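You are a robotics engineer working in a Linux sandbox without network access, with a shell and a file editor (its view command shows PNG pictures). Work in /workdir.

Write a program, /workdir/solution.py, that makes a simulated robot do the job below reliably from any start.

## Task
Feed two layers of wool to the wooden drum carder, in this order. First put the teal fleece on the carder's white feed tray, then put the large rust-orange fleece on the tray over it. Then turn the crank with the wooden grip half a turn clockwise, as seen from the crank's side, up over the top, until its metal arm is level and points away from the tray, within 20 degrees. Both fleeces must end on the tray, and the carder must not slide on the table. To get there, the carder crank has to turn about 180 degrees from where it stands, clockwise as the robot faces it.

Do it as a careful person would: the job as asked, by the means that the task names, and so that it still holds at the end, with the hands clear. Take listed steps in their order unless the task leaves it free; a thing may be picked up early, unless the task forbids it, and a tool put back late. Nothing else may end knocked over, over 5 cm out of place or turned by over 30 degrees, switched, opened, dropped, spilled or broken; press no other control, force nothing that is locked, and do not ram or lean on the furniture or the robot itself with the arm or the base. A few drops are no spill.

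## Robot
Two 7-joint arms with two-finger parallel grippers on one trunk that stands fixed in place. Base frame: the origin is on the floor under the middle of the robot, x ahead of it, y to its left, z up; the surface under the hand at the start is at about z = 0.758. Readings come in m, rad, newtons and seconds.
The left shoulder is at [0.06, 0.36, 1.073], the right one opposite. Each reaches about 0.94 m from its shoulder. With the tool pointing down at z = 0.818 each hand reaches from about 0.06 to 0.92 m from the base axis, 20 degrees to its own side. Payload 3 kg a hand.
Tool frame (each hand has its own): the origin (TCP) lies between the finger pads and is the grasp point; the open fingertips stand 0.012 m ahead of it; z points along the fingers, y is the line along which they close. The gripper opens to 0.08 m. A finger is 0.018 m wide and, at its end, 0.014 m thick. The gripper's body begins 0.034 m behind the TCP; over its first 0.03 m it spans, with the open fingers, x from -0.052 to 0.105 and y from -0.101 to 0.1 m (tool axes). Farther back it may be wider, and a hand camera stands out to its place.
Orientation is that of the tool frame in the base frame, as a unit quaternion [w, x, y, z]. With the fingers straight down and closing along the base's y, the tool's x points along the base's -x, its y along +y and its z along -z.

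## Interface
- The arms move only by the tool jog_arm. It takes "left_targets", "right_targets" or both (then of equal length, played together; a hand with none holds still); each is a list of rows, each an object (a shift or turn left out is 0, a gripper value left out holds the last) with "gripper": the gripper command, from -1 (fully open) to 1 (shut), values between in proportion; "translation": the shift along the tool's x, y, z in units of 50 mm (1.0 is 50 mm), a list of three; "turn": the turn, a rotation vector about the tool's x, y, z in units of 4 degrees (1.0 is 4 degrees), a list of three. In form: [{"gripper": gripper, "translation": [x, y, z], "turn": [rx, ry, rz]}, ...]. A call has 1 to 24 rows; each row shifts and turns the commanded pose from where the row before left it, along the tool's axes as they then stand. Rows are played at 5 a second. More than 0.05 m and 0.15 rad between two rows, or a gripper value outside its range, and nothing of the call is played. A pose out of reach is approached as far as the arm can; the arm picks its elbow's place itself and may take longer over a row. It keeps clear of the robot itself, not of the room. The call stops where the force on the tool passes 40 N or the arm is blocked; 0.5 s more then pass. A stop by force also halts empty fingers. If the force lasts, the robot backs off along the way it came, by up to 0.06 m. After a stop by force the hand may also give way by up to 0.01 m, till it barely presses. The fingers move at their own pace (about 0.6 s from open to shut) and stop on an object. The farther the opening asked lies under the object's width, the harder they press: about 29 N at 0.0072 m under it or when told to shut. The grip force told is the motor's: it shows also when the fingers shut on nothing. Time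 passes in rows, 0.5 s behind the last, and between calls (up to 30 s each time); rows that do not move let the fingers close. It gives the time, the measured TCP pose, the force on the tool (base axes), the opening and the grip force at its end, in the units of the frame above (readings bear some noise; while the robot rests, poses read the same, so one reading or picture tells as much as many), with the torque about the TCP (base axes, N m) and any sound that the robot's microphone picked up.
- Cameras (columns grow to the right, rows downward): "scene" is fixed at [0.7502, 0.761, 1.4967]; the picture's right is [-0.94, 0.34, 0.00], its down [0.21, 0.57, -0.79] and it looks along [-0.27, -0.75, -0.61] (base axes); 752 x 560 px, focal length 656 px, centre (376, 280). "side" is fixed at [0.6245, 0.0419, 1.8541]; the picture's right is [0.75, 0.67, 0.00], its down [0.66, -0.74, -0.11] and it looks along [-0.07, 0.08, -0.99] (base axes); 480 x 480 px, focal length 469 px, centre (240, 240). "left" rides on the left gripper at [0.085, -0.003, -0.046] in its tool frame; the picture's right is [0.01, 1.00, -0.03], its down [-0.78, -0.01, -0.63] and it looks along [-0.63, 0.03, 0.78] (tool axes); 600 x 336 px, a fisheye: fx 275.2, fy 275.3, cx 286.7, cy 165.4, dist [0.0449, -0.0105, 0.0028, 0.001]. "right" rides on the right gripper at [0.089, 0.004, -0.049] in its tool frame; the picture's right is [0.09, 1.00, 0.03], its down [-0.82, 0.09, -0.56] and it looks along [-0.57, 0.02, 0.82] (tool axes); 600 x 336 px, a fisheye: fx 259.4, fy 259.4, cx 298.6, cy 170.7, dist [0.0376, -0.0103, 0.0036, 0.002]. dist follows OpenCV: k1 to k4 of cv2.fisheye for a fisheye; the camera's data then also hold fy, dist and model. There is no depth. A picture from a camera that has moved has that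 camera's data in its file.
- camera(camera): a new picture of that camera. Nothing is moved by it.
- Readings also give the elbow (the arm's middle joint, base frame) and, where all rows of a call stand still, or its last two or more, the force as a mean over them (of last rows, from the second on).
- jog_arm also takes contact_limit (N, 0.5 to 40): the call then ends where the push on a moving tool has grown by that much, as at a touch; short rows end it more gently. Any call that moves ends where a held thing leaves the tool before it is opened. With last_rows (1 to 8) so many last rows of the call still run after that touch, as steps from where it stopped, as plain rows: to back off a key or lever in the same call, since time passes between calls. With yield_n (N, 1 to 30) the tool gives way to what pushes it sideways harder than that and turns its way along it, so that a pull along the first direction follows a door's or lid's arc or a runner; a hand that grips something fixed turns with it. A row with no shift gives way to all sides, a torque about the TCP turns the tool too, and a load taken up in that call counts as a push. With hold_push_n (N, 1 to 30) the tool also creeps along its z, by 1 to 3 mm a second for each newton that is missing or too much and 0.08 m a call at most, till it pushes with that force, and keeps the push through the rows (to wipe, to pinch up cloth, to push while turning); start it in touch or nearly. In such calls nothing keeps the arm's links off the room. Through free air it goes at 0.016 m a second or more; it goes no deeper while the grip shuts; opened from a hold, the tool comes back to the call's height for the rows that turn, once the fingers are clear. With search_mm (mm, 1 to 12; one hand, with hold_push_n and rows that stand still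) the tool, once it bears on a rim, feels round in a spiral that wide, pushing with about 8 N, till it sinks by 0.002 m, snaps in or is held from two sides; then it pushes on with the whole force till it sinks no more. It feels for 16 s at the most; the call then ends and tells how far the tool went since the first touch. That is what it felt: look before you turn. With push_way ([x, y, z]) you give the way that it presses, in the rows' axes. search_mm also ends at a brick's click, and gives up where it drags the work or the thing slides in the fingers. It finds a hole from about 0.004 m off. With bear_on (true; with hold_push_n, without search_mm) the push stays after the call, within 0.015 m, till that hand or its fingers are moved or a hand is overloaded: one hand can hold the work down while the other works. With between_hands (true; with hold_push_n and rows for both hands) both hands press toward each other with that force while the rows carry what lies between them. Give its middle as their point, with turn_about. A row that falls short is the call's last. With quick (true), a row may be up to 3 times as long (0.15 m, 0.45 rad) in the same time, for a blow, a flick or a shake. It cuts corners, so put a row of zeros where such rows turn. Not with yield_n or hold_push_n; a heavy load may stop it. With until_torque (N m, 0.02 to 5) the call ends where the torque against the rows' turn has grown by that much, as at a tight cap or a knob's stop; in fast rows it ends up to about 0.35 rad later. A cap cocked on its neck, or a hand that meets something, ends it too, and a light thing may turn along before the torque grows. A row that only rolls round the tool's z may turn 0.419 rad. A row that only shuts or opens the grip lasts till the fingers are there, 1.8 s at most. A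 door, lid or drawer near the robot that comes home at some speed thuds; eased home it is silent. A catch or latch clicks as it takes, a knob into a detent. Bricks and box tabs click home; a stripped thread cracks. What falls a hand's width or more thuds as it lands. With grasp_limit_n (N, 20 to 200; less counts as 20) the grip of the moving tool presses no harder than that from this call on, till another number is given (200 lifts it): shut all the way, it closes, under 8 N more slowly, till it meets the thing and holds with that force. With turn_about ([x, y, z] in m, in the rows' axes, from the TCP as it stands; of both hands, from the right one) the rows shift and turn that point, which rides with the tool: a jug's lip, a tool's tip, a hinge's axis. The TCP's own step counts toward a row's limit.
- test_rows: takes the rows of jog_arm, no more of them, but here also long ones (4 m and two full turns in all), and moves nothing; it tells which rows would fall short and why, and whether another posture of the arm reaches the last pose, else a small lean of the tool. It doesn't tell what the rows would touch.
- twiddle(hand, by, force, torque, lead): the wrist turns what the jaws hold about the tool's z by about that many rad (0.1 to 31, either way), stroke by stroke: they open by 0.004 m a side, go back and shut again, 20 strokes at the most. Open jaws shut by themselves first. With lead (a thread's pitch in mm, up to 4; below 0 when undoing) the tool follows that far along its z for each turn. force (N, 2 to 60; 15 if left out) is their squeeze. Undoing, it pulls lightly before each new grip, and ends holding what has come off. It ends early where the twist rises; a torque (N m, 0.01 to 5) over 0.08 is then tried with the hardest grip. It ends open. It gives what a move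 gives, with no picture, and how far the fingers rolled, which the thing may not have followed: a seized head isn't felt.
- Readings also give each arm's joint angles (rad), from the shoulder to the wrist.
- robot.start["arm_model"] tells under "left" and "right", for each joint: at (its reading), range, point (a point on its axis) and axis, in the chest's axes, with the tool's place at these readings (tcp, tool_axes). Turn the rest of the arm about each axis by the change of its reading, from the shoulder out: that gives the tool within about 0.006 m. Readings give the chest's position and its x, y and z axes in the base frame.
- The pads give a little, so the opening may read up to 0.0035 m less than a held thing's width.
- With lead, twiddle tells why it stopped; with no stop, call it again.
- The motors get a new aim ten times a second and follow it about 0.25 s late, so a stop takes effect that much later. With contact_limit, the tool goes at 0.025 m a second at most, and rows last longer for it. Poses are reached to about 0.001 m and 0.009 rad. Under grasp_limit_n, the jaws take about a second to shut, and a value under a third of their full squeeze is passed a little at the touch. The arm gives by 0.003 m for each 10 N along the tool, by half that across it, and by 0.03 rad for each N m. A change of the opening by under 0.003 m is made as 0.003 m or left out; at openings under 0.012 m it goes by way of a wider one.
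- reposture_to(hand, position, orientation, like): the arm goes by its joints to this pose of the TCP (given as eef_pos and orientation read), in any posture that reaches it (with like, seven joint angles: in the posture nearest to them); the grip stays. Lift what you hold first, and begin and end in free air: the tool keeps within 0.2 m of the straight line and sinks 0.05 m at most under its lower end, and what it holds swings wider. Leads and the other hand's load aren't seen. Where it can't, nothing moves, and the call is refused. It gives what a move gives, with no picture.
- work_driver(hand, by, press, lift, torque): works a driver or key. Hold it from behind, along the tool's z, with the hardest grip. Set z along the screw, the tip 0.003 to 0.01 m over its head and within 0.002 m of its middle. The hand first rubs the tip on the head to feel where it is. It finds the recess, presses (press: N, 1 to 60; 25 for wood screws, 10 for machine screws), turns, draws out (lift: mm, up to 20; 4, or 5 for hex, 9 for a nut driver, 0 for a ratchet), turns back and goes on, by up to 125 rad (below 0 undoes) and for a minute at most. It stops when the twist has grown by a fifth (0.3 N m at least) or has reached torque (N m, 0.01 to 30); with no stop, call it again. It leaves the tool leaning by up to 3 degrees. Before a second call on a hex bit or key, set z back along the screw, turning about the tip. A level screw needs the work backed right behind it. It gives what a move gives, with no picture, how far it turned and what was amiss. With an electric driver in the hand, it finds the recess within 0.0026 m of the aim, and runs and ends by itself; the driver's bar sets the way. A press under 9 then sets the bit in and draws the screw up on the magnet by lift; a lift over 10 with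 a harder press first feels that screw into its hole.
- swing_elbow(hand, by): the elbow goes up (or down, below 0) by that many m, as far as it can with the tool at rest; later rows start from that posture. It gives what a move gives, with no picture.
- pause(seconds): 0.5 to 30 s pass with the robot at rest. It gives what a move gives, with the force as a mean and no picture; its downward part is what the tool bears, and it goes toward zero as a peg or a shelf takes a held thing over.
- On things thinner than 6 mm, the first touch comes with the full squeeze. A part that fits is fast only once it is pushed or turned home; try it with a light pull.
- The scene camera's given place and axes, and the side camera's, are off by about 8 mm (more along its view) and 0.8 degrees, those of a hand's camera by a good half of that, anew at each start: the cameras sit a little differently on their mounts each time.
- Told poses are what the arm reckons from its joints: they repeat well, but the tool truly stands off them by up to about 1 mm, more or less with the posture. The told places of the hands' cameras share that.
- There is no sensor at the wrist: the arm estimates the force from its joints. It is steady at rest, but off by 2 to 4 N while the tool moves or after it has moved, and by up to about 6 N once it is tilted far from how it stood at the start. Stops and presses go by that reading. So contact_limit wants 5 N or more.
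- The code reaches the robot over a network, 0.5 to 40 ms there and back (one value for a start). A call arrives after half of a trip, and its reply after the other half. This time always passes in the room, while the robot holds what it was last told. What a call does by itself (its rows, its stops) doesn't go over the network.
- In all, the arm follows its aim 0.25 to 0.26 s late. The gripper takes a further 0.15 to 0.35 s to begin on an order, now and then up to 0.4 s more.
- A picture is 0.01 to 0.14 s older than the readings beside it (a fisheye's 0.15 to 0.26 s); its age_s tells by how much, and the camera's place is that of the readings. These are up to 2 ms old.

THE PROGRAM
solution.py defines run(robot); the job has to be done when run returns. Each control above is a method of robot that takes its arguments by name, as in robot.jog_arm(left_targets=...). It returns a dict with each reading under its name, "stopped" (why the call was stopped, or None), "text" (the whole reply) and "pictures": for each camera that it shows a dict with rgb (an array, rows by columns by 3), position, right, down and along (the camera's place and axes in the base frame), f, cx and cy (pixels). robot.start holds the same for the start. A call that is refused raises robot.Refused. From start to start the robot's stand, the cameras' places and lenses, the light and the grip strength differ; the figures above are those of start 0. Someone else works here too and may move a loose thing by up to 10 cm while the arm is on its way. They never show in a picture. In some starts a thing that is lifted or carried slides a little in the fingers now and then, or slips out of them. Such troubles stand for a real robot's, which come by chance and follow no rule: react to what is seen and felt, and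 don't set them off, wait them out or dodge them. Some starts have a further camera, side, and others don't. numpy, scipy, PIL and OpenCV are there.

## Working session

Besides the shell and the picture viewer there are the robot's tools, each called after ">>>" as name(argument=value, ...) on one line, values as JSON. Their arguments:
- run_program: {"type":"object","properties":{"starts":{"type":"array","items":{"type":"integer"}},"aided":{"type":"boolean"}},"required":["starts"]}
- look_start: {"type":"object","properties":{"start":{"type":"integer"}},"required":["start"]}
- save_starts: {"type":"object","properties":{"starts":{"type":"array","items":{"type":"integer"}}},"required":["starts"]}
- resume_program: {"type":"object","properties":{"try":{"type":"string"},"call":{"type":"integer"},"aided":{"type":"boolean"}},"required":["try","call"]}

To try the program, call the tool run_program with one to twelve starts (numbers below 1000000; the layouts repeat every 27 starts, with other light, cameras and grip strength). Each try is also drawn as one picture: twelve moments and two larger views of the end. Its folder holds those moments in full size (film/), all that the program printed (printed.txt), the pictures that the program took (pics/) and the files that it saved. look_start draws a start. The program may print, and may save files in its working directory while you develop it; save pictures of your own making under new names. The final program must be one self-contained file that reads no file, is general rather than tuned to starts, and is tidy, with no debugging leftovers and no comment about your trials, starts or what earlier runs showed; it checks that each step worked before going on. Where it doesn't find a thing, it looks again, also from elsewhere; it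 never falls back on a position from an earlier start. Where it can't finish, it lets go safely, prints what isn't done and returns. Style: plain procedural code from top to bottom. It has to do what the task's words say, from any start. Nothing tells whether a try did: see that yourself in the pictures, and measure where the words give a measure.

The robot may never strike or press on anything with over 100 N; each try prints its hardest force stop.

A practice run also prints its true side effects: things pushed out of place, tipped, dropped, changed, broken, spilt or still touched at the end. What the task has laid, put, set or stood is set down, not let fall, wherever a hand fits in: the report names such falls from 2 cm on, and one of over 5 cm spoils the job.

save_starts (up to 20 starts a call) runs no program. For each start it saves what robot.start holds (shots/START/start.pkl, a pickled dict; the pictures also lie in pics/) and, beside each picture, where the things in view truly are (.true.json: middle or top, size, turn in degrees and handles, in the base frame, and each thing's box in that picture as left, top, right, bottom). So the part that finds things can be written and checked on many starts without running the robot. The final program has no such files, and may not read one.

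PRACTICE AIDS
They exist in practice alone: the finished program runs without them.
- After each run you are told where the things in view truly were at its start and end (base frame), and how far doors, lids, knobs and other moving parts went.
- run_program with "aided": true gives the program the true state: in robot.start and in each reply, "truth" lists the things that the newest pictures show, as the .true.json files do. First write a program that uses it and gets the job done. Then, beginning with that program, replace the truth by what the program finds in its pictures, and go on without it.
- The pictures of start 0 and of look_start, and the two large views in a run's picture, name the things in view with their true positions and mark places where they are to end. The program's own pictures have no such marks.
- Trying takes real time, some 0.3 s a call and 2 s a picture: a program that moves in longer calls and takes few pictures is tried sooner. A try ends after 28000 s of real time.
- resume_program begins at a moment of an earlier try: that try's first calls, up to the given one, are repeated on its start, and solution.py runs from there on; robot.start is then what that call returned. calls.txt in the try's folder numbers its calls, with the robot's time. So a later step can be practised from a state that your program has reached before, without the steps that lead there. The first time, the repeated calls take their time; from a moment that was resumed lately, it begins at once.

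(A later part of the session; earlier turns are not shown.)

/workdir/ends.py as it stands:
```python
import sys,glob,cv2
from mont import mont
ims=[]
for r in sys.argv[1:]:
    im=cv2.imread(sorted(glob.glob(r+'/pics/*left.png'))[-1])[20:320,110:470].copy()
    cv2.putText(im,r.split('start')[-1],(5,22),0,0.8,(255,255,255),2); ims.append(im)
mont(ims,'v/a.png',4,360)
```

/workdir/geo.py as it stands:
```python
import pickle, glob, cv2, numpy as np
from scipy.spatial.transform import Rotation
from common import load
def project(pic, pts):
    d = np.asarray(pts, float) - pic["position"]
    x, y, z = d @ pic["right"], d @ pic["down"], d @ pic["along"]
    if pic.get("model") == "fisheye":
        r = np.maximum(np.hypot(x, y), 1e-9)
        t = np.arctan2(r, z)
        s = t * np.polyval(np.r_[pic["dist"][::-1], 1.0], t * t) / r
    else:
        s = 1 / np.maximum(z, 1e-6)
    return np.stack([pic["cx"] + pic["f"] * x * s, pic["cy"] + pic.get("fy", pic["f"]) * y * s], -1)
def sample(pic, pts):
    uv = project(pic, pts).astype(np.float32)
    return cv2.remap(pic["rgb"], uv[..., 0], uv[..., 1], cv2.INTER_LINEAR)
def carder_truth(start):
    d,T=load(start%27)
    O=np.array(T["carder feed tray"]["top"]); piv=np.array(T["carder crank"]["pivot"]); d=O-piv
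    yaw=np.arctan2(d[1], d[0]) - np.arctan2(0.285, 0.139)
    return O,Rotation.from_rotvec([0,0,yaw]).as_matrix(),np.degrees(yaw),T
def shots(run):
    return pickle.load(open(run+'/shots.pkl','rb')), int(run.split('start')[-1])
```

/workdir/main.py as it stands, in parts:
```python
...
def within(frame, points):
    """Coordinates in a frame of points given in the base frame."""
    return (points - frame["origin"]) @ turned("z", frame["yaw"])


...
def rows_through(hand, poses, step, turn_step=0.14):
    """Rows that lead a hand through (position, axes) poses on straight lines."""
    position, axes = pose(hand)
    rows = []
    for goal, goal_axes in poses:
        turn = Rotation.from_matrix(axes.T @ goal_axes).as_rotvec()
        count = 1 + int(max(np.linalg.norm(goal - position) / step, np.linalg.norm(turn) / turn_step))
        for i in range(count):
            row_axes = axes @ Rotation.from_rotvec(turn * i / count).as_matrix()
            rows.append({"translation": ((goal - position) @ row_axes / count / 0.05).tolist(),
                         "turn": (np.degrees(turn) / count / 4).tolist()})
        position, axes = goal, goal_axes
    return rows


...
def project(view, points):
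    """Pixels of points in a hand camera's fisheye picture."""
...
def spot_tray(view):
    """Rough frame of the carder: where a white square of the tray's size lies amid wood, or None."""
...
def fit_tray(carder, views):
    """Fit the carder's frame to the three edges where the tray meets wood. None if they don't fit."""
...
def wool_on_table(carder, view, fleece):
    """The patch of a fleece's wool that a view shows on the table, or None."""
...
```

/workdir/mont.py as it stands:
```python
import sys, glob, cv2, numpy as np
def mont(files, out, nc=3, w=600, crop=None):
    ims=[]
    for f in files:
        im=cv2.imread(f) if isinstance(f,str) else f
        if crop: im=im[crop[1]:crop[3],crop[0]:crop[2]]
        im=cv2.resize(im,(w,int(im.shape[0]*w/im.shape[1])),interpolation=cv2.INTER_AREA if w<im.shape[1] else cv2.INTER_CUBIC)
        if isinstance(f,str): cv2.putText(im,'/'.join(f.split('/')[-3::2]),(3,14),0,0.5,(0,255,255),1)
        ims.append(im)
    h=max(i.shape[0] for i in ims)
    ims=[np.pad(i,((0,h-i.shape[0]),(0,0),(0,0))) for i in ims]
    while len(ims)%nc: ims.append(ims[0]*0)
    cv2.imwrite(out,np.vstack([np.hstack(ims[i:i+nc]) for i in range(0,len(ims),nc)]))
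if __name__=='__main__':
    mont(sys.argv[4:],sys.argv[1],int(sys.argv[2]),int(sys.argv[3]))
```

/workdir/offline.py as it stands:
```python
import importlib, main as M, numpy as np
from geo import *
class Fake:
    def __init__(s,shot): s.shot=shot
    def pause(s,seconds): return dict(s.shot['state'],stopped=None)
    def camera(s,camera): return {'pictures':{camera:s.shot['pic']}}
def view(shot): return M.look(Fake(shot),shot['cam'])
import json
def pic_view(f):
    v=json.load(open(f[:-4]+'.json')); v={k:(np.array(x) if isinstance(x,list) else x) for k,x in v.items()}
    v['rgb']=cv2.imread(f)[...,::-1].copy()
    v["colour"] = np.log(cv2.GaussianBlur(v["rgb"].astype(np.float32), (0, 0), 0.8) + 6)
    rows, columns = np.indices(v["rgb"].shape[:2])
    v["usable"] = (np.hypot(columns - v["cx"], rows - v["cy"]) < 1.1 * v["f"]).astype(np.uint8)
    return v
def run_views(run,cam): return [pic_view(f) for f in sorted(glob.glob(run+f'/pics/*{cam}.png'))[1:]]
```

View /workdir/v/a.png

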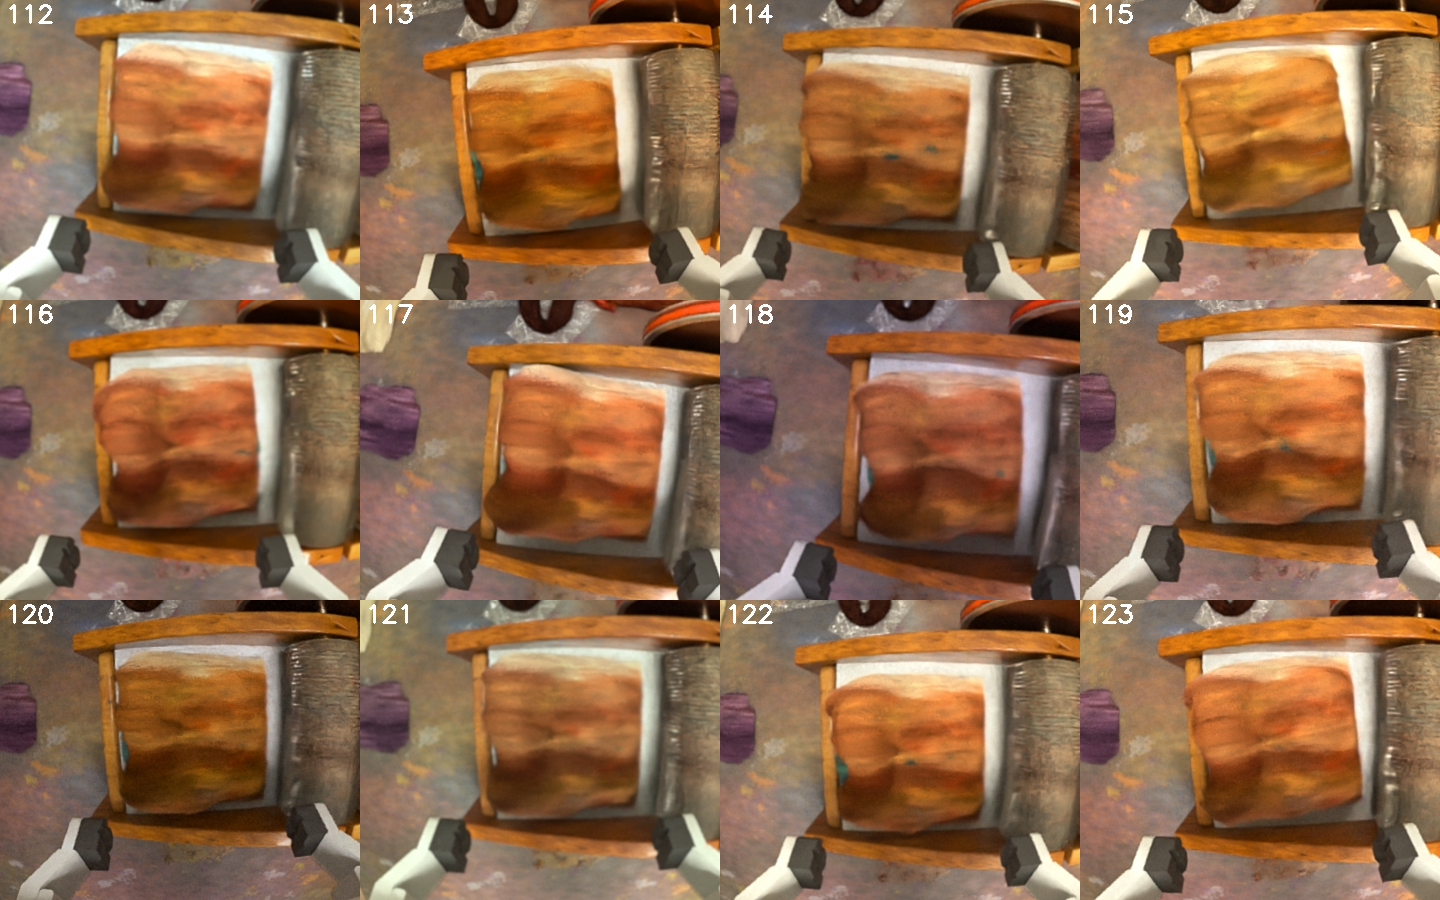

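>>> run_program(starts=[106,124,125,126,127,128,129,130,131,132,133,134])

```text
start 106: the program ran to its end; ended at 154 s after 110 calls; force stops 0; side effects: none; picture: runs/018_start106/film.png
truly, at the start (base frame, m): teal wool fleece middle [0.352, -0.092, 0.757], its own corners [[0.282, -0.019, 0.757], [0.299, -0.178, 0.757], [0.423, -0.165, 0.757], [0.406, -0.005, 0.757]], 100% lying open; carder feed tray top [0.747, 0.058, 0.853], turned -88.0 degrees; rust and gold wool fleece middle [0.343, 0.178, 0.757], its own corners [[0.245, 0.304, 0.757], [0.254, 0.046, 0.757], [0.44, 0.053, 0.757], [0.431, 0.311, 0.757]], 100% lying open; carder crank middle [0.617, -0.206, 0.89], turned to -130.0 degrees (shut 0.0, open 360.0); wooden crank grip middle [0.558, -0.149, 0.89], turned to -0.0 degrees (shut 0.0, open 360.0); small carding roller middle [0.793, -0.071, 0.9], turned to 34.9 degrees (shut 0.0, open 360.0); carding drum middle [0.758, -0.226, 0.889], turned to -130.0 degrees (shut 0.0, open 360.0); drum carder middle [0.762, -0.087, 0.872], turned -88.0 degrees; white packing brush middle [0.705, -0.49, 0.783], turned 18.0 degrees; idler pulley middle [0.901, -0.316, 0.89], turned to 124.7 degrees (shut 0.0, open 360.0)
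truly, at the end (base frame, m): teal wool fleece middle [0.744, 0.053, 0.857], its own corners [[0.673, 0.098, 0.856], [0.695, -0.03, 0.856], [0.819, -0.01, 0.856], [0.787, 0.082, 0.856]], 88% lying open; carder feed tray top [0.747, 0.058, 0.853], turned -88.0 degrees; rust and gold wool fleece middle [0.73, 0.047, 0.874], its own corners [[0.704, 0.045, 0.861], [0.657, -0.039, 0.856], [0.813, 0.008, 0.861], [0.774, 0.049, 0.861]], 44% lying open; carder crank middle [0.619, -0.258, 0.889], turned to 51.4 degrees (shut 0.0, open 360.0); wooden crank grip middle [0.564, -0.319, 0.888], turned to -179.5 degrees (shut 0.0, open 360.0); doffer pin middle [0.668, -0.707, 0.764], turned -17.0 degrees
truly, parts that move: carder crank turns from 0 (shut) to 360 (open) degrees: -130 at the start, -130 to 51.7 on the way, 51.4 at the end; wooden crank grip turns from 0 (shut) to 360 (open) degrees: -0 at the start, -179.8 to 0.9 on the way, -179.5 at the end; small carding roller turns from 0 (shut) to 360 (open) degrees: 34.9 at the start, -13.9 to 34.9 on the way, -13.8 at the end; carding drum turns from 0 (shut) to 360 (open) degrees: -130 at the start, -130 to 51.7 on the way, 51.4 at the end; idler pulley turns from 0 (shut) to 360 (open) degrees: 124.7 at the start, -49.6 to 124.7 on the way, -49.3 at the end
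Both fleeces are on the tray and the crank has made half a turn.

start 124: the program ran to its end; ended at 154 s after 110 calls; force stops 0; side effects: none; picture: runs/018_start124/film.png
truly, at the start (base frame, m): teal wool fleece middle [0.403, -0.126, 0.772], its own corners [[0.332, -0.053, 0.772], [0.349, -0.212, 0.772], [0.473, -0.199, 0.772], [0.457, -0.04, 0.772]], 100% lying open; carder feed tray top [0.798, 0.022, 0.868], turned -88.0 degrees; rust and gold wool fleece middle [0.394, 0.144, 0.772], its own corners [[0.297, 0.27, 0.772], [0.305, 0.012, 0.772], [0.491, 0.018, 0.772], [0.482, 0.276, 0.772]], 100% lying open; carder crank middle [0.667, -0.242, 0.905], turned to -130.0 degrees (shut 0.0, open 360.0); wooden crank grip middle [0.608, -0.184, 0.905], turned to -0.0 degrees (shut 0.0, open 360.0)
truly, at the end (base frame, m): teal wool fleece middle [0.791, 0.041, 0.871], its own corners [[0.716, 0.108, 0.871], [0.744, -0.049, 0.871], [0.866, -0.025, 0.871], [0.837, 0.13, 0.871]], 100% lying open; carder feed tray top [0.798, 0.022, 0.868], turned -88.0 degrees; rust and gold wool fleece middle [0.797, 0.032, 0.883], its own corners [[0.756, 0.045, 0.877], [0.713, -0.063, 0.871], [0.897, -0.045, 0.871], [0.894, 0.023, 0.871]], 61% lying open; carder crank middle [0.668, -0.293, 0.905], turned to 50.2 degrees (shut 0.0, open 360.0); wooden crank grip middle [0.614, -0.354, 0.904], turned to -173.3 degrees (shut 0.0, open 360.0)
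truly, parts that move: carder crank turns from 0 (shut) to 360 (open) degrees: -130 at the start, -130.9 to 50.2 on the way, 50.2 at the end; wooden crank grip turns from 0 (shut) to 360 (open) degrees: -0 at the start, -173.3 to 7.7 on the way, -173.3 at the end; small carding roller turns from 0 (shut) to 360 (open) degrees: 34.9 at the start, -13.5 to 35.1 on the way, -13.5 at the end; carding drum turns from 0 (shut) to 360 (open) degrees: -130 at the start, -130.9 to 50.2 on the way, 50.2 at the end; idler pulley turns from 0 (shut) to 360 (open) degrees: 124.7 at the start, -48.2 to 125.6 on the way, -48.2 at the end
Both fleeces are on the tray and the crank has made half a turn.

start 125: the program ran to its end; ended at 155 s after 110 calls; force stops 0; side effects: none; picture: runs/018_start125/film.png
truly, at the start (base frame, m): teal wool fleece middle [0.397, -0.013, 0.762], its own corners [[0.322, 0.055, 0.762], [0.349, -0.102, 0.762], [0.472, -0.081, 0.762], [0.445, 0.077, 0.762]], 100% lying open; carder feed tray top [0.782, 0.162, 0.858], turned -84.0 degrees; rust and gold wool fleece middle [0.37, 0.256, 0.762], its own corners [[0.265, 0.375, 0.762], [0.291, 0.118, 0.762], [0.476, 0.137, 0.762], [0.45, 0.393, 0.762]], 100% lying open; carder crank middle [0.669, -0.11, 0.895], turned to -130.0 degrees (shut 0.0, open 360.0); wooden crank grip middle [0.606, -0.057, 0.895], turned to -0.0 degrees (shut 0.0, open 360.0)
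truly, at the end (base frame, m): teal wool fleece middle [0.778, 0.175, 0.861], its own corners [[0.702, 0.24, 0.861], [0.734, 0.085, 0.86], [0.856, 0.111, 0.861], [0.823, 0.266, 0.861]], 100% lying open; carder feed tray top [0.782, 0.162, 0.858], turned -84.0 degrees; rust and gold wool fleece middle [0.776, 0.173, 0.873], its own corners [[0.722, 0.168, 0.866], [0.697, 0.074, 0.861], [0.88, 0.102, 0.861], [0.87, 0.165, 0.861]], 61% lying open; carder crank middle [0.674, -0.162, 0.895], turned to 49.7 degrees (shut 0.0, open 360.0)
truly, parts that move: carder crank turns from 0 (shut) to 360 (open) degrees: -130 at the start, -130 to 49.7 on the way, 49.7 at the end; wooden crank grip turns from 0 (shut) to 360 (open) degrees: -0 at the start, -177.3 to 1.8 on the way, -177.3 at the end; small carding roller turns from 0 (shut) to 360 (open) degrees: 34.9 at the start, -13.3 to 34.9 on the way, -13.3 at the end; carding drum turns from 0 (shut) to 360 (open) degrees: -130 at the start, -130 to 49.7 on the way, 49.7 at the end; belt tension pulley turns from 0 (shut) to 360 (open) degrees: 185.2 at the start, -70.9 to 185.2 on the way, -70.9 at the end; idler pulley turns from 0 (shut) to 360 (open) degrees: 124.7 at the start, -47.7 to 124.7 on the way, -47.7 at the end
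Both fleeces are on the tray and the crank has made half a turn.

start 126: the program ran to its end; ended at 159 s after 110 calls; force stops 0; side effects: none; picture: runs/018_start126/film.png
truly, at the start (base frame, m): teal wool fleece middle [0.344, -0.154, 0.768], its own corners [[0.28, -0.075, 0.768], [0.284, -0.235, 0.768], [0.409, -0.232, 0.768], [0.405, -0.072, 0.768]], 100% lying open; carder feed tray top [0.75, -0.037, 0.864], turned -93.0 degrees; rust and gold wool fleece middle [0.357, 0.116, 0.768], its own corners [[0.27, 0.249, 0.768], [0.258, -0.009, 0.768], [0.444, -0.017, 0.768], [0.456, 0.241, 0.768]], 100% lying open; carder crank middle [0.599, -0.29, 0.9], turned to -130.0 degrees (shut 0.0, open 360.0); wooden crank grip middle [0.545, -0.228, 0.9], turned to -0.0 degrees (shut 0.0, open 360.0); carding drum middle [0.738, -0.321, 0.9], turned to -130.0 degrees (shut 0.0, open 360.0)
truly, at the end (base frame, m): teal wool fleece middle [0.749, -0.019, 0.867], its own corners [[0.688, 0.062, 0.867], [0.687, -0.098, 0.866], [0.812, -0.097, 0.867], [0.798, 0.019, 0.866]], 99% lying open; carder feed tray top [0.75, -0.037, 0.864], turned -93.0 degrees; rust and gold wool fleece middle [0.751, -0.012, 0.88], its own corners [[0.724, 0.002, 0.871], [0.674, -0.117, 0.868], [0.835, -0.055, 0.866], [0.838, -0.014, 0.868]], 60% lying open; carder crank middle [0.596, -0.341, 0.9], turned to 50.1 degrees (shut 0.0, open 360.0); wooden crank grip middle [0.537, -0.397, 0.9], turned to -176.7 degrees (shut 0.0, open 360.0); doffer pin middle [0.663, -0.717, 0.775], turned 21.0 degrees
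truly, parts that move: carder crank turns from 0 (shut) to 360 (open) degrees: -130 at the start, -130 to 50.1 on the way, 50.1 at the end; wooden crank grip turns from 0 (shut) to 360 (open) degrees: -0 at the start, -176.7 to 3.4 on the way, -176.7 at the end; carding drum turns from 0 (shut) to 360 (open) degrees: -130 at the start, -130 to 50.1 on the way, 50.1 at the end; small carding roller turns from 0 (shut) to 360 (open) degrees: 34.9 at the start, -13.4 to 34.9 on the way, -13.4 at the end; belt tension pulley turns from 0 (shut) to 360 (open) degrees: 185.2 at the start, -71.3 to 185.2 on the way, -71.3 at the end; idler pulley turns from 0 (shut) to 360 (open) degrees: 124.7 at the start, -48 to 124.7 on the way, -48 at the end
Both fleeces are on the tray and the crank has made half a turn.

start 127: the program ran to its end; ended at 157 s after 110 calls; force stops 0; side effects: none; picture: runs/018_start127/film.png
truly, at the start (base frame, m): teal wool fleece middle [0.391, -0.056, 0.757], its own corners [[0.314, 0.011, 0.757], [0.344, -0.146, 0.757], [0.467, -0.123, 0.757], [0.437, 0.035, 0.757]], 100% lying open; carder feed tray top [0.772, 0.125, 0.853], turned -83.0 degrees; rust and gold wool fleece middle [0.359, 0.213, 0.757], its own corners [[0.252, 0.33, 0.757], [0.282, 0.074, 0.757], [0.467, 0.095, 0.757], [0.437, 0.351, 0.757]], 100% lying open; carder crank middle [0.663, -0.149, 0.89], turned to -130.0 degrees (shut 0.0, open 360.0); wooden crank grip middle [0.6, -0.097, 0.89], turned to -0.0 degrees (shut 0.0, open 360.0); small carding roller middle [0.828, 0.001, 0.9], turned to 34.9 degrees (shut 0.0, open 360.0); carding drum middle [0.806, -0.157, 0.889], turned to -130.0 degrees (shut 0.0, open 360.0); drum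 carder middle [0.799, -0.018, 0.872], turned -83.0 degrees
truly, at the end (base frame, m): teal wool fleece middle [0.771, 0.122, 0.856], its own corners [[0.695, 0.19, 0.856], [0.724, 0.032, 0.856], [0.847, 0.055, 0.856], [0.817, 0.212, 0.856]], 100% lying open; carder feed tray top [0.772, 0.125, 0.853], turned -83.0 degrees; rust and gold wool fleece middle [0.757, 0.127, 0.873], its own corners [[0.736, 0.139, 0.861], [0.696, 0.022, 0.856], [0.853, 0.084, 0.861], [0.796, 0.151, 0.86]], 49% lying open; carder crank middle [0.669, -0.2, 0.89], turned to 50.0 degrees (shut 0.0, open 360.0); plum wool fleece middle [0.762, 0.471, 0.757], its own corners [[0.697, 0.549, 0.757], [0.702, 0.389, 0.757], [0.827, 0.393, 0.757], [0.822, 0.553, 0.757]], 100% lying open
truly, parts that move: carder crank turns from 0 (shut) to 360 (open) degrees: -130 at the start, -130.8 to 50 on the way, 50 at the end; wooden crank grip turns from 0 (shut) to 360 (open) degrees: -0 at the start, -175 to 5.6 on the way, -174.9 at the end; small carding roller turns from 0 (shut) to 360 (open) degrees: 34.9 at the start, -13.4 to 35.1 on the way, -13.4 at the end; carding drum turns from 0 (shut) to 360 (open) degrees: -130 at the start, -130.8 to 50 on the way, 50 at the end; idler pulley turns from 0 (shut) to 360 (open) degrees: 124.7 at the start, -47.9 to 125.5 on the way, -47.9 at the end
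Both fleeces are on the tray and the crank has made half a turn.

start 128: the program ran to its end; ended at 157 s after 110 calls; force stops 0; side effects: none; picture: runs/018_start128/film.png
truly, at the start (base frame, m): teal wool fleece middle [0.348, -0.095, 0.76], its own corners [[0.278, -0.022, 0.76], [0.293, -0.181, 0.76], [0.418, -0.169, 0.76], [0.403, -0.01, 0.76]], 100% lying open; carder feed tray top [0.745, 0.05, 0.856], turned -89.0 degrees; rust and gold wool fleece middle [0.341, 0.175, 0.76], its own corners [[0.245, 0.301, 0.76], [0.252, 0.043, 0.76], [0.438, 0.048, 0.76], [0.431, 0.306, 0.76]], 100% lying open; carder crank middle [0.611, -0.213, 0.892], turned to -130.0 degrees (shut 0.0, open 360.0); wooden crank grip middle [0.553, -0.155, 0.892], turned to -0.0 degrees (shut 0.0, open 360.0); carding drum middle [0.753, -0.234, 0.892], turned to -130.0 degrees (shut 0.0, open 360.0); small carding roller middle [0.789, -0.079, 0.903], turned to 34.9 degrees (shut 0.0, open 360.0)
truly, at the end (base frame, m): teal wool fleece middle [0.745, 0.057, 0.86], its own corners [[0.676, 0.123, 0.858], [0.688, 0.027, 0.859], [0.811, 0.031, 0.858], [0.801, 0.134, 0.858]], 83% lying open; carder feed tray top [0.745, 0.049, 0.856], turned -89.0 degrees; rust and gold wool fleece middle [0.738, 0.061, 0.874], its own corners [[0.693, 0.092, 0.864], [0.652, -0.033, 0.858], [0.837, -0.027, 0.858], [0.811, 0.09, 0.864]], 60% lying open; carder crank middle [0.613, -0.265, 0.892], turned to 50.0 degrees (shut 0.0, open 360.0); wooden crank grip middle [0.557, -0.326, 0.892], turned to -173.7 degrees (shut 0.0, open 360.0); plum wool fleece middle [0.766, 0.395, 0.76], its own corners [[0.709, 0.479, 0.76], [0.699, 0.319, 0.76], [0.824,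 0.311, 0.76], [0.833, 0.471, 0.76]], 100% lying open; doffer pin middle [0.681, -0.672, 0.766], turned -14.0 degrees
truly, parts that move: carder crank turns from 0 (shut) to 360 (open) degrees: -130 at the start, -130.9 to 50 on the way, 50 at the end; wooden crank grip turns from 0 (shut) to 360 (open) degrees: -0 at the start, -173.7 to 7.2 on the way, -173.7 at the end; carding drum turns from 0 (shut) to 360 (open) degrees: -130 at the start, -130.9 to 50 on the way, 50 at the end; small carding roller turns from 0 (shut) to 360 (open) degrees: 34.9 at the start, -13.4 to 35.1 on the way, -13.4 at the end; idler pulley turns from 0 (shut) to 360 (open) degrees: 124.7 at the start, -48 to 125.5 on the way, -48 at the end
Both fleeces are on the tray and the crank has made half a turn.

start 129: the program ran to its end; ended at 160 s after 109 calls; force stops 0; side effects: none; picture: runs/018_start129/film.png
truly, at the start (base frame, m): teal wool fleece middle [0.368, -0.08, 0.758], its own corners [[0.295, -0.009, 0.758], [0.317, -0.168, 0.758], [0.44, -0.151, 0.758], [0.418, 0.008, 0.758]], 100% lying open; carder feed tray top [0.757, 0.082, 0.854], turned -86.0 degrees; rust and gold wool fleece middle [0.349, 0.189, 0.758], its own corners [[0.248, 0.312, 0.758], [0.265, 0.054, 0.758], [0.451, 0.067, 0.758], [0.433, 0.324, 0.758]], 100% lying open; carder crank middle [0.636, -0.186, 0.891], turned to -130.0 degrees (shut 0.0, open 360.0); wooden crank grip middle [0.575, -0.131, 0.891], turned to -0.0 degrees (shut 0.0, open 360.0); carding drum middle [0.778, -0.201, 0.89], turned to -130.0 degrees (shut 0.0, open 360.0); small carding roller middle [0.808, -0.045, 0.901], turned to 34.9 degrees (shut 0.0, open 360.0); drum carder middle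 [0.777, -0.062, 0.873], turned -86.0 degrees
truly, at the end (base frame, m): teal wool fleece middle [0.757, 0.1, 0.859], its own corners [[0.689, 0.173, 0.857], [0.719, 0.073, 0.856], [0.827, 0.027, 0.857], [0.787, 0.124, 0.856]], 87% lying open; carder feed tray top [0.757, 0.082, 0.854], turned -86.0 degrees; rust and gold wool fleece middle [0.757, 0.092, 0.869], its own corners [[0.738, 0.086, 0.862], [0.681, 0.0, 0.857], [0.858, 0.023, 0.857], [0.847, 0.075, 0.857]], 57% lying open; carder crank middle [0.639, -0.238, 0.891], turned to 49.3 degrees (shut 0.0, open 360.0); plum wool fleece middle [0.764, 0.428, 0.758], its own corners [[0.703, 0.509, 0.758], [0.7, 0.35, 0.758], [0.825, 0.347, 0.758], [0.828, 0.507, 0.758]], 100% lying open; doffer pin middle [0.692, -0.642, 0.765], turned -10.0 degrees
truly, parts that move: carder crank turns from 0 (shut) to 360 (open) degrees: -130 at the start, -130.8 to 49.3 on the way, 49.3 at the end; wooden crank grip turns from 0 (shut) to 360 (open) degrees: -0 at the start, -174.4 to 5.3 on the way, -174.4 at the end; carding drum turns from 0 (shut) to 360 (open) degrees: -130 at the start, -130.8 to 49.3 on the way, 49.3 at the end; small carding roller turns from 0 (shut) to 360 (open) degrees: 34.9 at the start, -13.2 to 35.1 on the way, -13.2 at the end; idler pulley turns from 0 (shut) to 360 (open) degrees: 124.7 at the start, -47.3 to 125.5 on the way, -47.3 at the end
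Both fleeces are on the tray and the crank has made half a turn.

start 130: the program ran to its end; ended at 158 s after 110 calls; force stops 0; side effects: none; picture: runs/018_start130/film.png
truly, at the start (base frame, m): teal wool fleece middle [0.367, -0.095, 0.768], its own corners [[0.297, -0.022, 0.768], [0.312, -0.181, 0.768], [0.437, -0.169, 0.768], [0.421, -0.01, 0.768]], 100% lying open; carder feed tray top [0.763, 0.05, 0.864], turned -88.0 degrees; rust and gold wool fleece middle [0.36, 0.175, 0.768], its own corners [[0.263, 0.301, 0.768], [0.27, 0.043, 0.768], [0.456, 0.048, 0.768], [0.449, 0.306, 0.768]], 100% lying open; carder crank middle [0.63, -0.212, 0.9], turned to -130.0 degrees (shut 0.0, open 360.0); wooden crank grip middle [0.572, -0.155, 0.9], turned to -0.0 degrees (shut 0.0, open 360.0); small carding roller middle [0.808, -0.078, 0.911], turned to 34.9 degrees (shut 0.0, open 360.0); drum carder middle [0.777, -0.094, 0.883], turned -88.0 degrees; carding drum middle [0.771, -0.233, 0.9], turned to -130.0 degrees (shut 0.0, open 360.0)
truly, at the end (base frame, m): teal wool fleece middle [0.766, 0.072, 0.867], its own corners [[0.694, 0.143, 0.867], [0.716, -0.016, 0.866], [0.839, 0.001, 0.866], [0.818, 0.158, 0.867]], 100% lying open; carder feed tray top [0.763, 0.051, 0.864], turned -88.0 degrees; rust and gold wool fleece middle [0.756, 0.077, 0.884], its own corners [[0.693, 0.111, 0.869], [0.669, -0.022, 0.867], [0.854, -0.014, 0.87], [0.847, 0.087, 0.869]], 63% lying open; carder crank middle [0.632, -0.264, 0.9], turned to 51.2 degrees (shut 0.0, open 360.0); doffer pin middle [0.672, -0.667, 0.775], turned -11.0 degrees; wooden crank grip middle [0.576, -0.325, 0.899], turned to -178.0 degrees (shut 0.0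, open 360.0)
truly, parts that move: carder crank turns from 0 (shut) to 360 (open) degrees: -130 at the start, -130 to 51.3 on the way, 51.2 at the end; wooden crank grip turns from 0 (shut) to 360 (open) degrees: -0 at the start, -178.1 to 2.7 on the way, -178 at the end; small carding roller turns from 0 (shut) to 360 (open) degrees: 34.9 at the start, -13.8 to 34.9 on the way, -13.7 at the end; carding drum turns from 0 (shut) to 360 (open) degrees: -130 at the start, -130 to 51.3 on the way, 51.2 at the end; idler pulley turns from 0 (shut) to 360 (open) degrees: 124.7 at the start, -49.2 to 124.7 on the way, -49.2 at the end
Both fleeces are on the tray and the crank has made half a turn.

start 131: the program ran to its end; ended at 158 s after 109 calls; force stops 0; side effects: none; picture: runs/018_start131/film.png
truly, at the start (base frame, m): teal wool fleece middle [0.351, -0.097, 0.765], its own corners [[0.282, -0.022, 0.765], [0.295, -0.182, 0.765], [0.42, -0.172, 0.765], [0.407, -0.012, 0.765]], 100% lying open; carder feed tray top [0.75, 0.042, 0.861], turned -89.0 degrees; rust and gold wool fleece middle [0.348, 0.173, 0.765], its own corners [[0.254, 0.301, 0.765], [0.257, 0.043, 0.765], [0.443, 0.045, 0.765], [0.44, 0.303, 0.765]], 100% lying open; carder crank middle [0.612, -0.219, 0.898], turned to -130.0 degrees (shut 0.0, open 360.0); wooden crank grip middle [0.555, -0.16, 0.898], turned to -0.0 degrees (shut 0.0, open 360.0); carding drum middle [0.753, -0.242, 0.897], turned to -130.0 degrees (shut 0.0, open 360.0); small carding roller middle [0.792, -0.087, 0.908], turned to 34.9 degrees (shut 0.0, open 360.0)
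truly, at the end (base frame, m): teal wool fleece middle [0.743, 0.062, 0.864], its own corners [[0.669, 0.131, 0.864], [0.693, -0.026, 0.863], [0.816, -0.008, 0.864], [0.792, 0.15, 0.864]], 100% lying open; carder feed tray top [0.75, 0.042, 0.861], turned -89.0 degrees; rust and gold wool fleece middle [0.751, 0.056, 0.876], its own corners [[0.657, 0.043, 0.866], [0.661, -0.036, 0.864], [0.846, -0.032, 0.864], [0.842, 0.035, 0.864]], 61% lying open; carder crank middle [0.613, -0.27, 0.898], turned to 50.1 degrees (shut 0.0, open 360.0); wooden crank grip middle [0.557, -0.33, 0.897], turned to -175.3 degrees (shut 0.0, open 360.0); doffer pin middle [0.662, -0.665, 0.772], turned -1.0 degrees; plum wool fleece middle [0.776, 0.387, 0.765], its own corners [[0.72, 0.472, 0.765], [0.708, 0.312, 0.765], [0.832, 0.303, 0.765], [0.845, 0.462, 0.765]], 100% lying open
truly, parts that move: carder crank turns from 0 (shut) to 360 (open) degrees: -130 at the start, -130 to 50.1 on the way, 50.1 at the end; wooden crank grip turns from 0 (shut) to 360 (open) degrees: -0 at the start, -175.3 to 3.7 on the way, -175.3 at the end; carding drum turns from 0 (shut) to 360 (open) degrees: -130 at the start, -130 to 50.1 on the way, 50.1 at the end; small carding roller turns from 0 (shut) to 360 (open) degrees: 34.9 at the start, -13.4 to 34.9 on the way, -13.4 at the end; idler pulley turns from 0 (shut) to 360 (open) degrees: 124.7 at the start, -48.1 to 124.7 on the way, -48.1 at the end
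Both fleeces are on the tray and the crank has made half a turn.

start 132: the program ran to its end; ended at 153 s after 110 calls; force stops 0; side effects: none; picture: runs/018_start132/film.png
truly, at the start (base frame, m): teal wool fleece middle [0.367, -0.052, 0.767], its own corners [[0.294, 0.019, 0.767], [0.316, -0.14, 0.767], [0.439, -0.123, 0.767], [0.418, 0.035, 0.767]], 100% lying open; carder feed tray top [0.758, 0.108, 0.863], turned -86.0 degrees; rust and gold wool fleece middle [0.35, 0.217, 0.767], its own corners [[0.249, 0.34, 0.767], [0.265, 0.083, 0.767], [0.451, 0.094, 0.767], [0.435, 0.352, 0.767]], 100% lying open; carder crank middle [0.634, -0.16, 0.899], turned to -130.0 degrees (shut 0.0, open 360.0); wooden crank grip middle [0.574, -0.104, 0.899], turned to -0.0 degrees (shut 0.0, open 360.0); small carding roller middle [0.807, -0.019, 0.91], turned to 34.9 degrees (shut 0.0, open 360.0); carding drum middle [0.776, -0.176, 0.898], turned to -130.0 degrees (shut 0.0, open 360.0); drum carder middle [0.777, -0.037, 0.882], turned -86.0 degrees; plum wool fleece middle [0.766, 0.454, 0.767], its own corners [[0.705, 0.535, 0.767], [0.702, 0.375, 0.767], [0.827, 0.372, 0.767], [0.83, 0.532, 0.767]], 100% lying open
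truly, at the end (base frame, m): teal wool fleece middle [0.749, 0.132, 0.866], its own corners [[0.671, 0.198, 0.866], [0.704, 0.042, 0.865], [0.825, 0.066, 0.865], [0.794, 0.222, 0.866]], 100% lying open; carder feed tray top [0.758, 0.108, 0.863], turned -86.0 degrees; rust and gold wool fleece middle [0.757, 0.126, 0.879], its own corners [[0.661, 0.128, 0.869], [0.667, 0.029, 0.865], [0.852, 0.032, 0.865], [0.844, 0.111, 0.866]], 64% lying open; carder crank middle [0.638, -0.211, 0.899], turned to 50.6 degrees (shut 0.0, open 360.0); plum wool fleece middle [0.766, 0.454, 0.767], its own corners [[0.705, 0.535, 0.767], [0.702, 0.375, 0.767], [0.827, 0.372, 0.767], [0.83, 0.532, 0.767]], 100% lying open; doffer pin middle [0.679, -0.593, 0.773], turned -20.0 degrees
truly, parts that move: carder crank turns from 0 (shut) to 360 (open) degrees: -130 at the start, -130 to 50.6 on the way, 50.6 at the end; wooden crank grip turns from 0 (shut) to 360 (open) degrees: -0 at the start, -178.9 to 1.1 on the way, -178.9 at the end; small carding roller turns from 0 (shut) to 360 (open) degrees: 34.9 at the start, -13.6 to 34.9 on the way, -13.6 at the end; carding drum turns from 0 (shut) to 360 (open) degrees: -130 at the start, -130 to 50.6 on the way, 50.6 at the end; idler pulley turns from 0 (shut) to 360 (open) degrees: 124.7 at the start, -48.6 to 124.7 on the way, -48.6 at the end
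Both fleeces are on the tray and the crank has made half a turn.

start 133: the program ran to its end; ended at 154 s after 110 calls; force stops 0; side effects: none; picture: runs/018_start133/film.png
truly, at the start (base frame, m): teal wool fleece middle [0.352, -0.092, 0.757], its own corners [[0.282, -0.019, 0.757], [0.299, -0.178, 0.757], [0.423, -0.165, 0.757], [0.406, -0.005, 0.757]], 100% lying open; carder feed tray top [0.747, 0.058, 0.853], turned -88.0 degrees; rust and gold wool fleece middle [0.343, 0.178, 0.757], its own corners [[0.245, 0.304, 0.757], [0.254, 0.046, 0.757], [0.44, 0.053, 0.757], [0.431, 0.311, 0.757]], 100% lying open; carder crank middle [0.617, -0.206, 0.89], turned to -130.0 degrees (shut 0.0, open 360.0); wooden crank grip middle [0.558, -0.149, 0.89], turned to -0.0 degrees (shut 0.0, open 360.0); carding drum middle [0.758, -0.226, 0.889], turned to -130.0 degrees (shut 0.0, open 360.0); small carding roller middle [0.793, -0.071, 0.9], turned to 34.9 degrees (shut 0.0, open 360.0)
truly, at the end (base frame, m): teal wool fleece middle [0.747, 0.075, 0.856], its own corners [[0.674, 0.144, 0.856], [0.698, -0.013, 0.856], [0.821, 0.005, 0.856], [0.797, 0.163, 0.857]], 100% lying open; carder feed tray top [0.748, 0.058, 0.853], turned -88.0 degrees; rust and gold wool fleece middle [0.739, 0.076, 0.867], its own corners [[0.689, 0.075, 0.862], [0.654, -0.014, 0.856], [0.839, -0.003, 0.859], [0.828, 0.07, 0.859]], 59% lying open; carder crank middle [0.619, -0.257, 0.89], turned to 49.9 degrees (shut 0.0, open 360.0); wooden crank grip middle [0.564, -0.318, 0.89], turned to -174.7 degrees (shut 0.0, open 360.0); doffer pin middle [0.668, -0.707, 0.764], turned -17.0 degrees; plum wool fleece middle [0.765, 0.403, 0.757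], its own corners [[0.707, 0.487, 0.757], [0.698, 0.327, 0.757], [0.823, 0.32, 0.757], [0.832, 0.48, 0.757]], 100% lying open
truly, parts that move: carder crank turns from 0 (shut) to 360 (open) degrees: -130 at the start, -130.2 to 49.9 on the way, 49.9 at the end; wooden crank grip turns from 0 (shut) to 360 (open) degrees: -0 at the start, -174.7 to 5.2 on the way, -174.7 at the end; carding drum turns from 0 (shut) to 360 (open) degrees: -130 at the start, -130.2 to 49.9 on the way, 49.9 at the end; small carding roller turns from 0 (shut) to 360 (open) degrees: 34.9 at the start, -13.4 to 34.9 on the way, -13.4 at the end; belt tension pulley turns from 0 (shut) to 360 (open) degrees: 185.2 at the start, -71 to 185.4 on the way, -71 at the end; idler pulley turns from 0 (shut) to 360 (open) degrees: 124.7 at the start, -47.8 to 124.9 on the way, -47.8 at the end
Both fleeces are on the tray and the crank has made half a turn.

start 134: the program ran to its end; ended at 154 s after 110 calls; force stops 0; side effects: none; picture: runs/018_start134/film.png
truly, at the start (base frame, m): teal wool fleece middle [0.367, -0.059, 0.767], its own corners [[0.295, 0.012, 0.767], [0.315, -0.147, 0.767], [0.439, -0.131, 0.767], [0.419, 0.028, 0.767]], 100% lying open; carder feed tray top [0.759, 0.097, 0.863], turned -87.0 degrees; rust and gold wool fleece middle [0.352, 0.21, 0.767], its own corners [[0.252, 0.334, 0.767], [0.266, 0.076, 0.767], [0.452, 0.086, 0.767], [0.438, 0.344, 0.767]], 100% lying open; carder crank middle [0.633, -0.169, 0.9], turned to -130.0 degrees (shut 0.0, open 360.0); carding drum middle [0.775, -0.186, 0.899], turned to -130.0 degrees (shut 0.0, open 360.0); wooden crank grip middle [0.573, -0.113, 0.9], turned to -0.0 degrees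 (shut 0.0, open 360.0); small carding roller middle [0.807, -0.03, 0.91], turned to 34.9 degrees (shut 0.0, open 360.0); idler pulley middle [0.919, -0.273, 0.9], turned to 124.7 degrees (shut 0.0, open 360.0)
truly, at the end (base frame, m): teal wool fleece middle [0.754, 0.11, 0.866], its own corners [[0.683, 0.183, 0.866], [0.702, 0.024, 0.866], [0.825, 0.038, 0.866], [0.806, 0.196, 0.866]], 100% lying open; carder feed tray top [0.759, 0.097, 0.863], turned -87.0 degrees; rust and gold wool fleece middle [0.758, 0.114, 0.88], its own corners [[0.701, 0.118, 0.872], [0.67, 0.024, 0.866], [0.852, 0.037, 0.866], [0.835, 0.086, 0.866]], 57% lying open; carder crank middle [0.636, -0.221, 0.899], turned to 50.8 degrees (shut 0.0, open 360.0); plum wool fleece middle [0.77, 0.443, 0.767], its own corners [[0.71, 0.525, 0.767], [0.705, 0.366, 0.767], [0.83, 0.361, 0.767], [0.835, 0.521, 0.767]], 100% lying open; doffer pin middle [0.679, -0.639, 0.773], turned 23.0 degrees
truly, parts that move: carder crank turns from 0 (shut) to 360 (open) degrees: -130 at the start, -130 to 50.8 on the way, 50.8 at the end; carding drum turns from 0 (shut) to 360 (open) degrees: -130 at the start, -130 to 50.8 on the way, 50.8 at the end; wooden crank grip turns from 0 (shut) to 360 (open) degrees: -0 at the start, -179.3 to 0.9 on the way, -179.3 at the end; small carding roller turns from 0 (shut) to 360 (open) degrees: 34.9 at the start, -13.6 to 34.9 on the way, -13.6 at the end; idler pulley turns from 0 (shut) to 360 (open) degrees: 124.7 at the start, -48.7 to 124.7 on the way, -48.7 at the end
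Both fleeces are on the tray and the crank has made half a turn.
```

```bash
cd /workdir && python3 ends.py runs/018*
```

```text
(no output)
```

View /workdir/v/a.png

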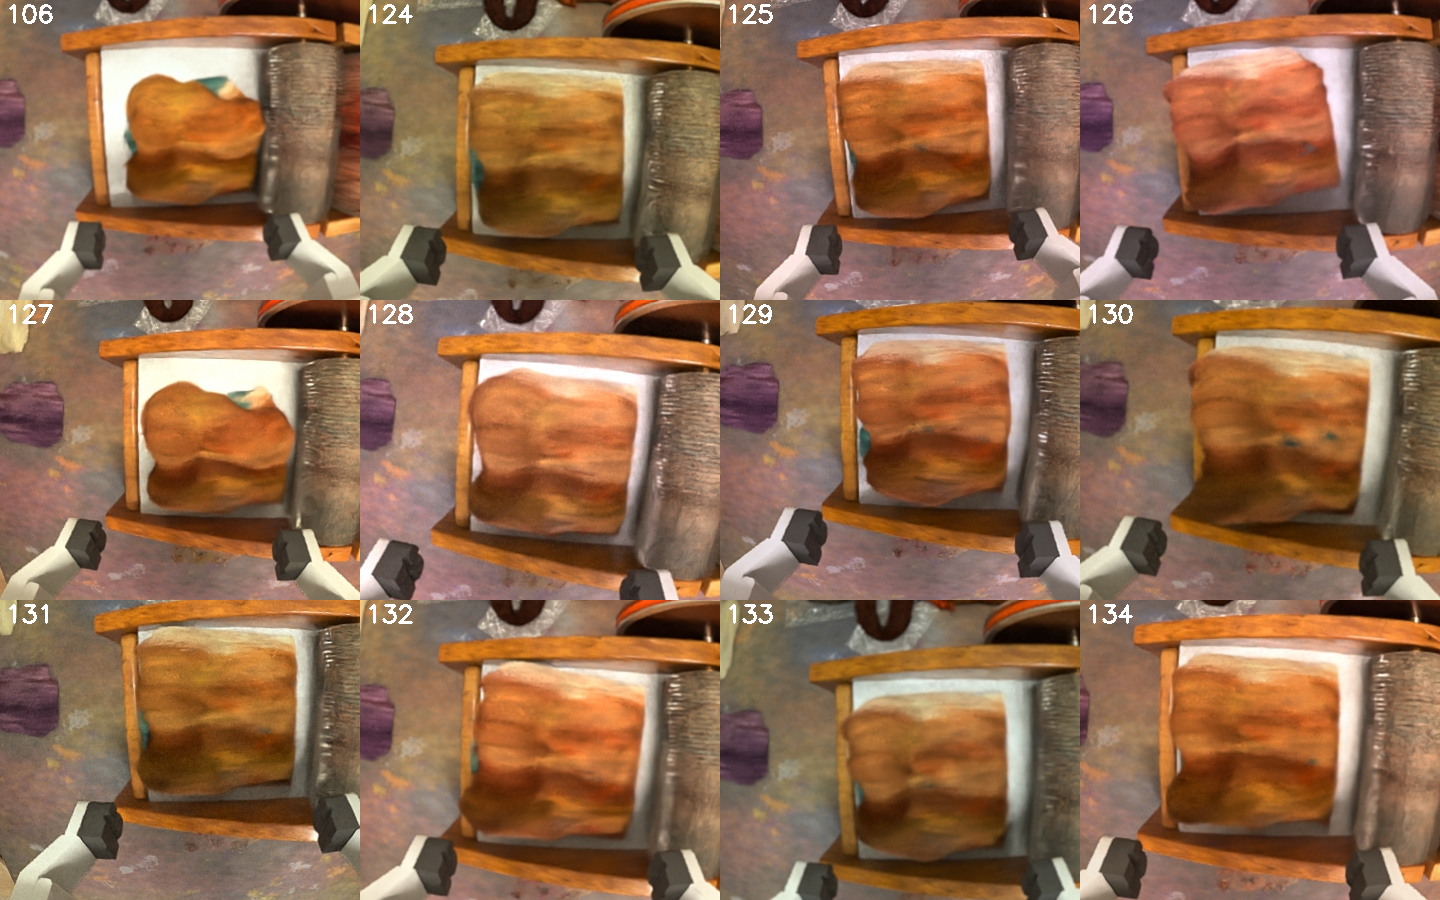

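```bash
cd /workdir && cat > t18.py <<'E'
from offline import *
import sys
from mont import mont
ims=[]
for run in sys.argv[1:]:
    st=int(run.split('start')[-1])
    O,C,yaw,T=carder_truth(st); c=dict(origin=O,yaw=yaw+0.17)
    L=run_views(run,'left'); e=M.spot_tray(L[0]); e=M.fit_tray(e,L[1:2]); e=M.fit_tray(e,L[1:3])
    d=e['origin'][2]-O[2]; e['origin'][2]=O[2]
    for v in L: v['position']=v['position']+d*v['along']
    w=M.wool_on_table(e,L[8],M.RUST); cs=np.array(T['rust and gold wool fleece']['centre'])
    print(run[5:],'frame',np.round(M.within(c,e['origin'])*1000)[:2],'rust err',np.round((M.within(c,w['middle'])-M.within(c,cs))*1000)[:2],'size %.3f %.3f'%(w['width'],w['length']),'yaw %.1f'%(w['yaw']-c['yaw']))
    im=np.ascontiguousarray(L[8]['rgb'][...,::-1]); m=np.zeros(im.shape[:2],np.uint8)
    for p in M.project(L[8],w['cells']): cv2.circle(m,(int(p[0]),int(p[1])),2,1,-1)
    cv2.drawContours(im,cv2.findContours(m,0,1)[0],-1,(255,0,0),1); cv2.putText(im,str(st),(50,22),0,0.8,(255,255,255),2); ims.append(im)
mont(ims[:6],'v/a.png',3,600)
E
python3 t18.py runs/018_start106 runs/018_start127 runs/018_start130 runs/018_start133 runs/018_start128 runs/018_start131 runs/018_start12[4569] runs/018_start13[24] runs/017*
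```

```text
018_start106 frame [-6. -7.] rust err [-0. -9.] size 0.171 0.249 yaw -0.9
018_start127 frame [1. 1.] rust err [ 8. -2.] size 0.168 0.246 yaw -0.1
018_start130 frame [-2.  2.] rust err [1. 1.] size 0.168 0.246 yaw -0.3
018_start133 frame [-0. -3.] rust err [ 4. -5.] size 0.165 0.246 yaw -0.1
018_start128 frame [-0.  3.] rust err [3. 0.] size 0.162 0.246 yaw -0.1
018_start131 frame [ 6. -4.] rust err [ 9. -6.] size 0.168 0.249 yaw 0.2
018_start124 frame [ 3. -5.] rust err [ 8. -7.] size 0.168 0.246 yaw 0.4
018_start125 frame [-0. -3.] rust err [ 7. -5.] size 0.171 0.246 yaw 0.2
018_start126 frame [-0.  4.] rust err [5. 3.] size 0.165 0.243 yaw -0.5
018_start129 frame [ 2. -4.] rust err [ 6. -5.] size 0.165 0.243 yaw -0.0
018_start132 frame [ 5. -4.] rust err [10. -5.] size 0.165 0.246 yaw -0.2
018_start134 frame [-1. -0.] rust err [ 3. -1.] size 0.168 0.246 yaw -0.3
017_start112 frame [-4. -0.] rust err [ 1. -2.] size 0.165 0.246 yaw -0.1
017_start113 frame [-3. -3.] rust err [ 1. -3.] size 0.171 0.246 yaw 0.1
017_start114 frame [-9.  1.] rust err [-4. -0.] size 0.165 0.249 yaw -0.1
017_start115 frame [-4.  1.] rust err [ 0. -2.] size 0.162 0.250 yaw -2.3
017_start116 frame [-3.  3.] rust err [ 2. -1.] size 0.165 0.246 yaw 0.2
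017_start117 frame [ 4. -6.] rust err [ 9. -6.] size 0.165 0.246 yaw -1.2
017_start118 frame [-4. -3.] rust err [-1. -5.] size 0.168 0.243 yaw -0.1
017_start119 frame [ 1. -0.] rust err [ 6. -5.] size 0.164 0.251 yaw -3.3
017_start120 frame [-0. -3.] rust err [ 4. -6.] size 0.171 0.249 yaw -0.0
017_start121 frame [ 3. -0.] rust err [ 9. -1.] size 0.159 0.243 yaw -0.0
017_start122 frame [-0. -3.] rust err [ 5. -5.] size 0.168 0.249 yaw 0.1
017_start123 frame [-3.  2.] rust err [2. 0.] size 0.165 0.246 yaw 0.3
```

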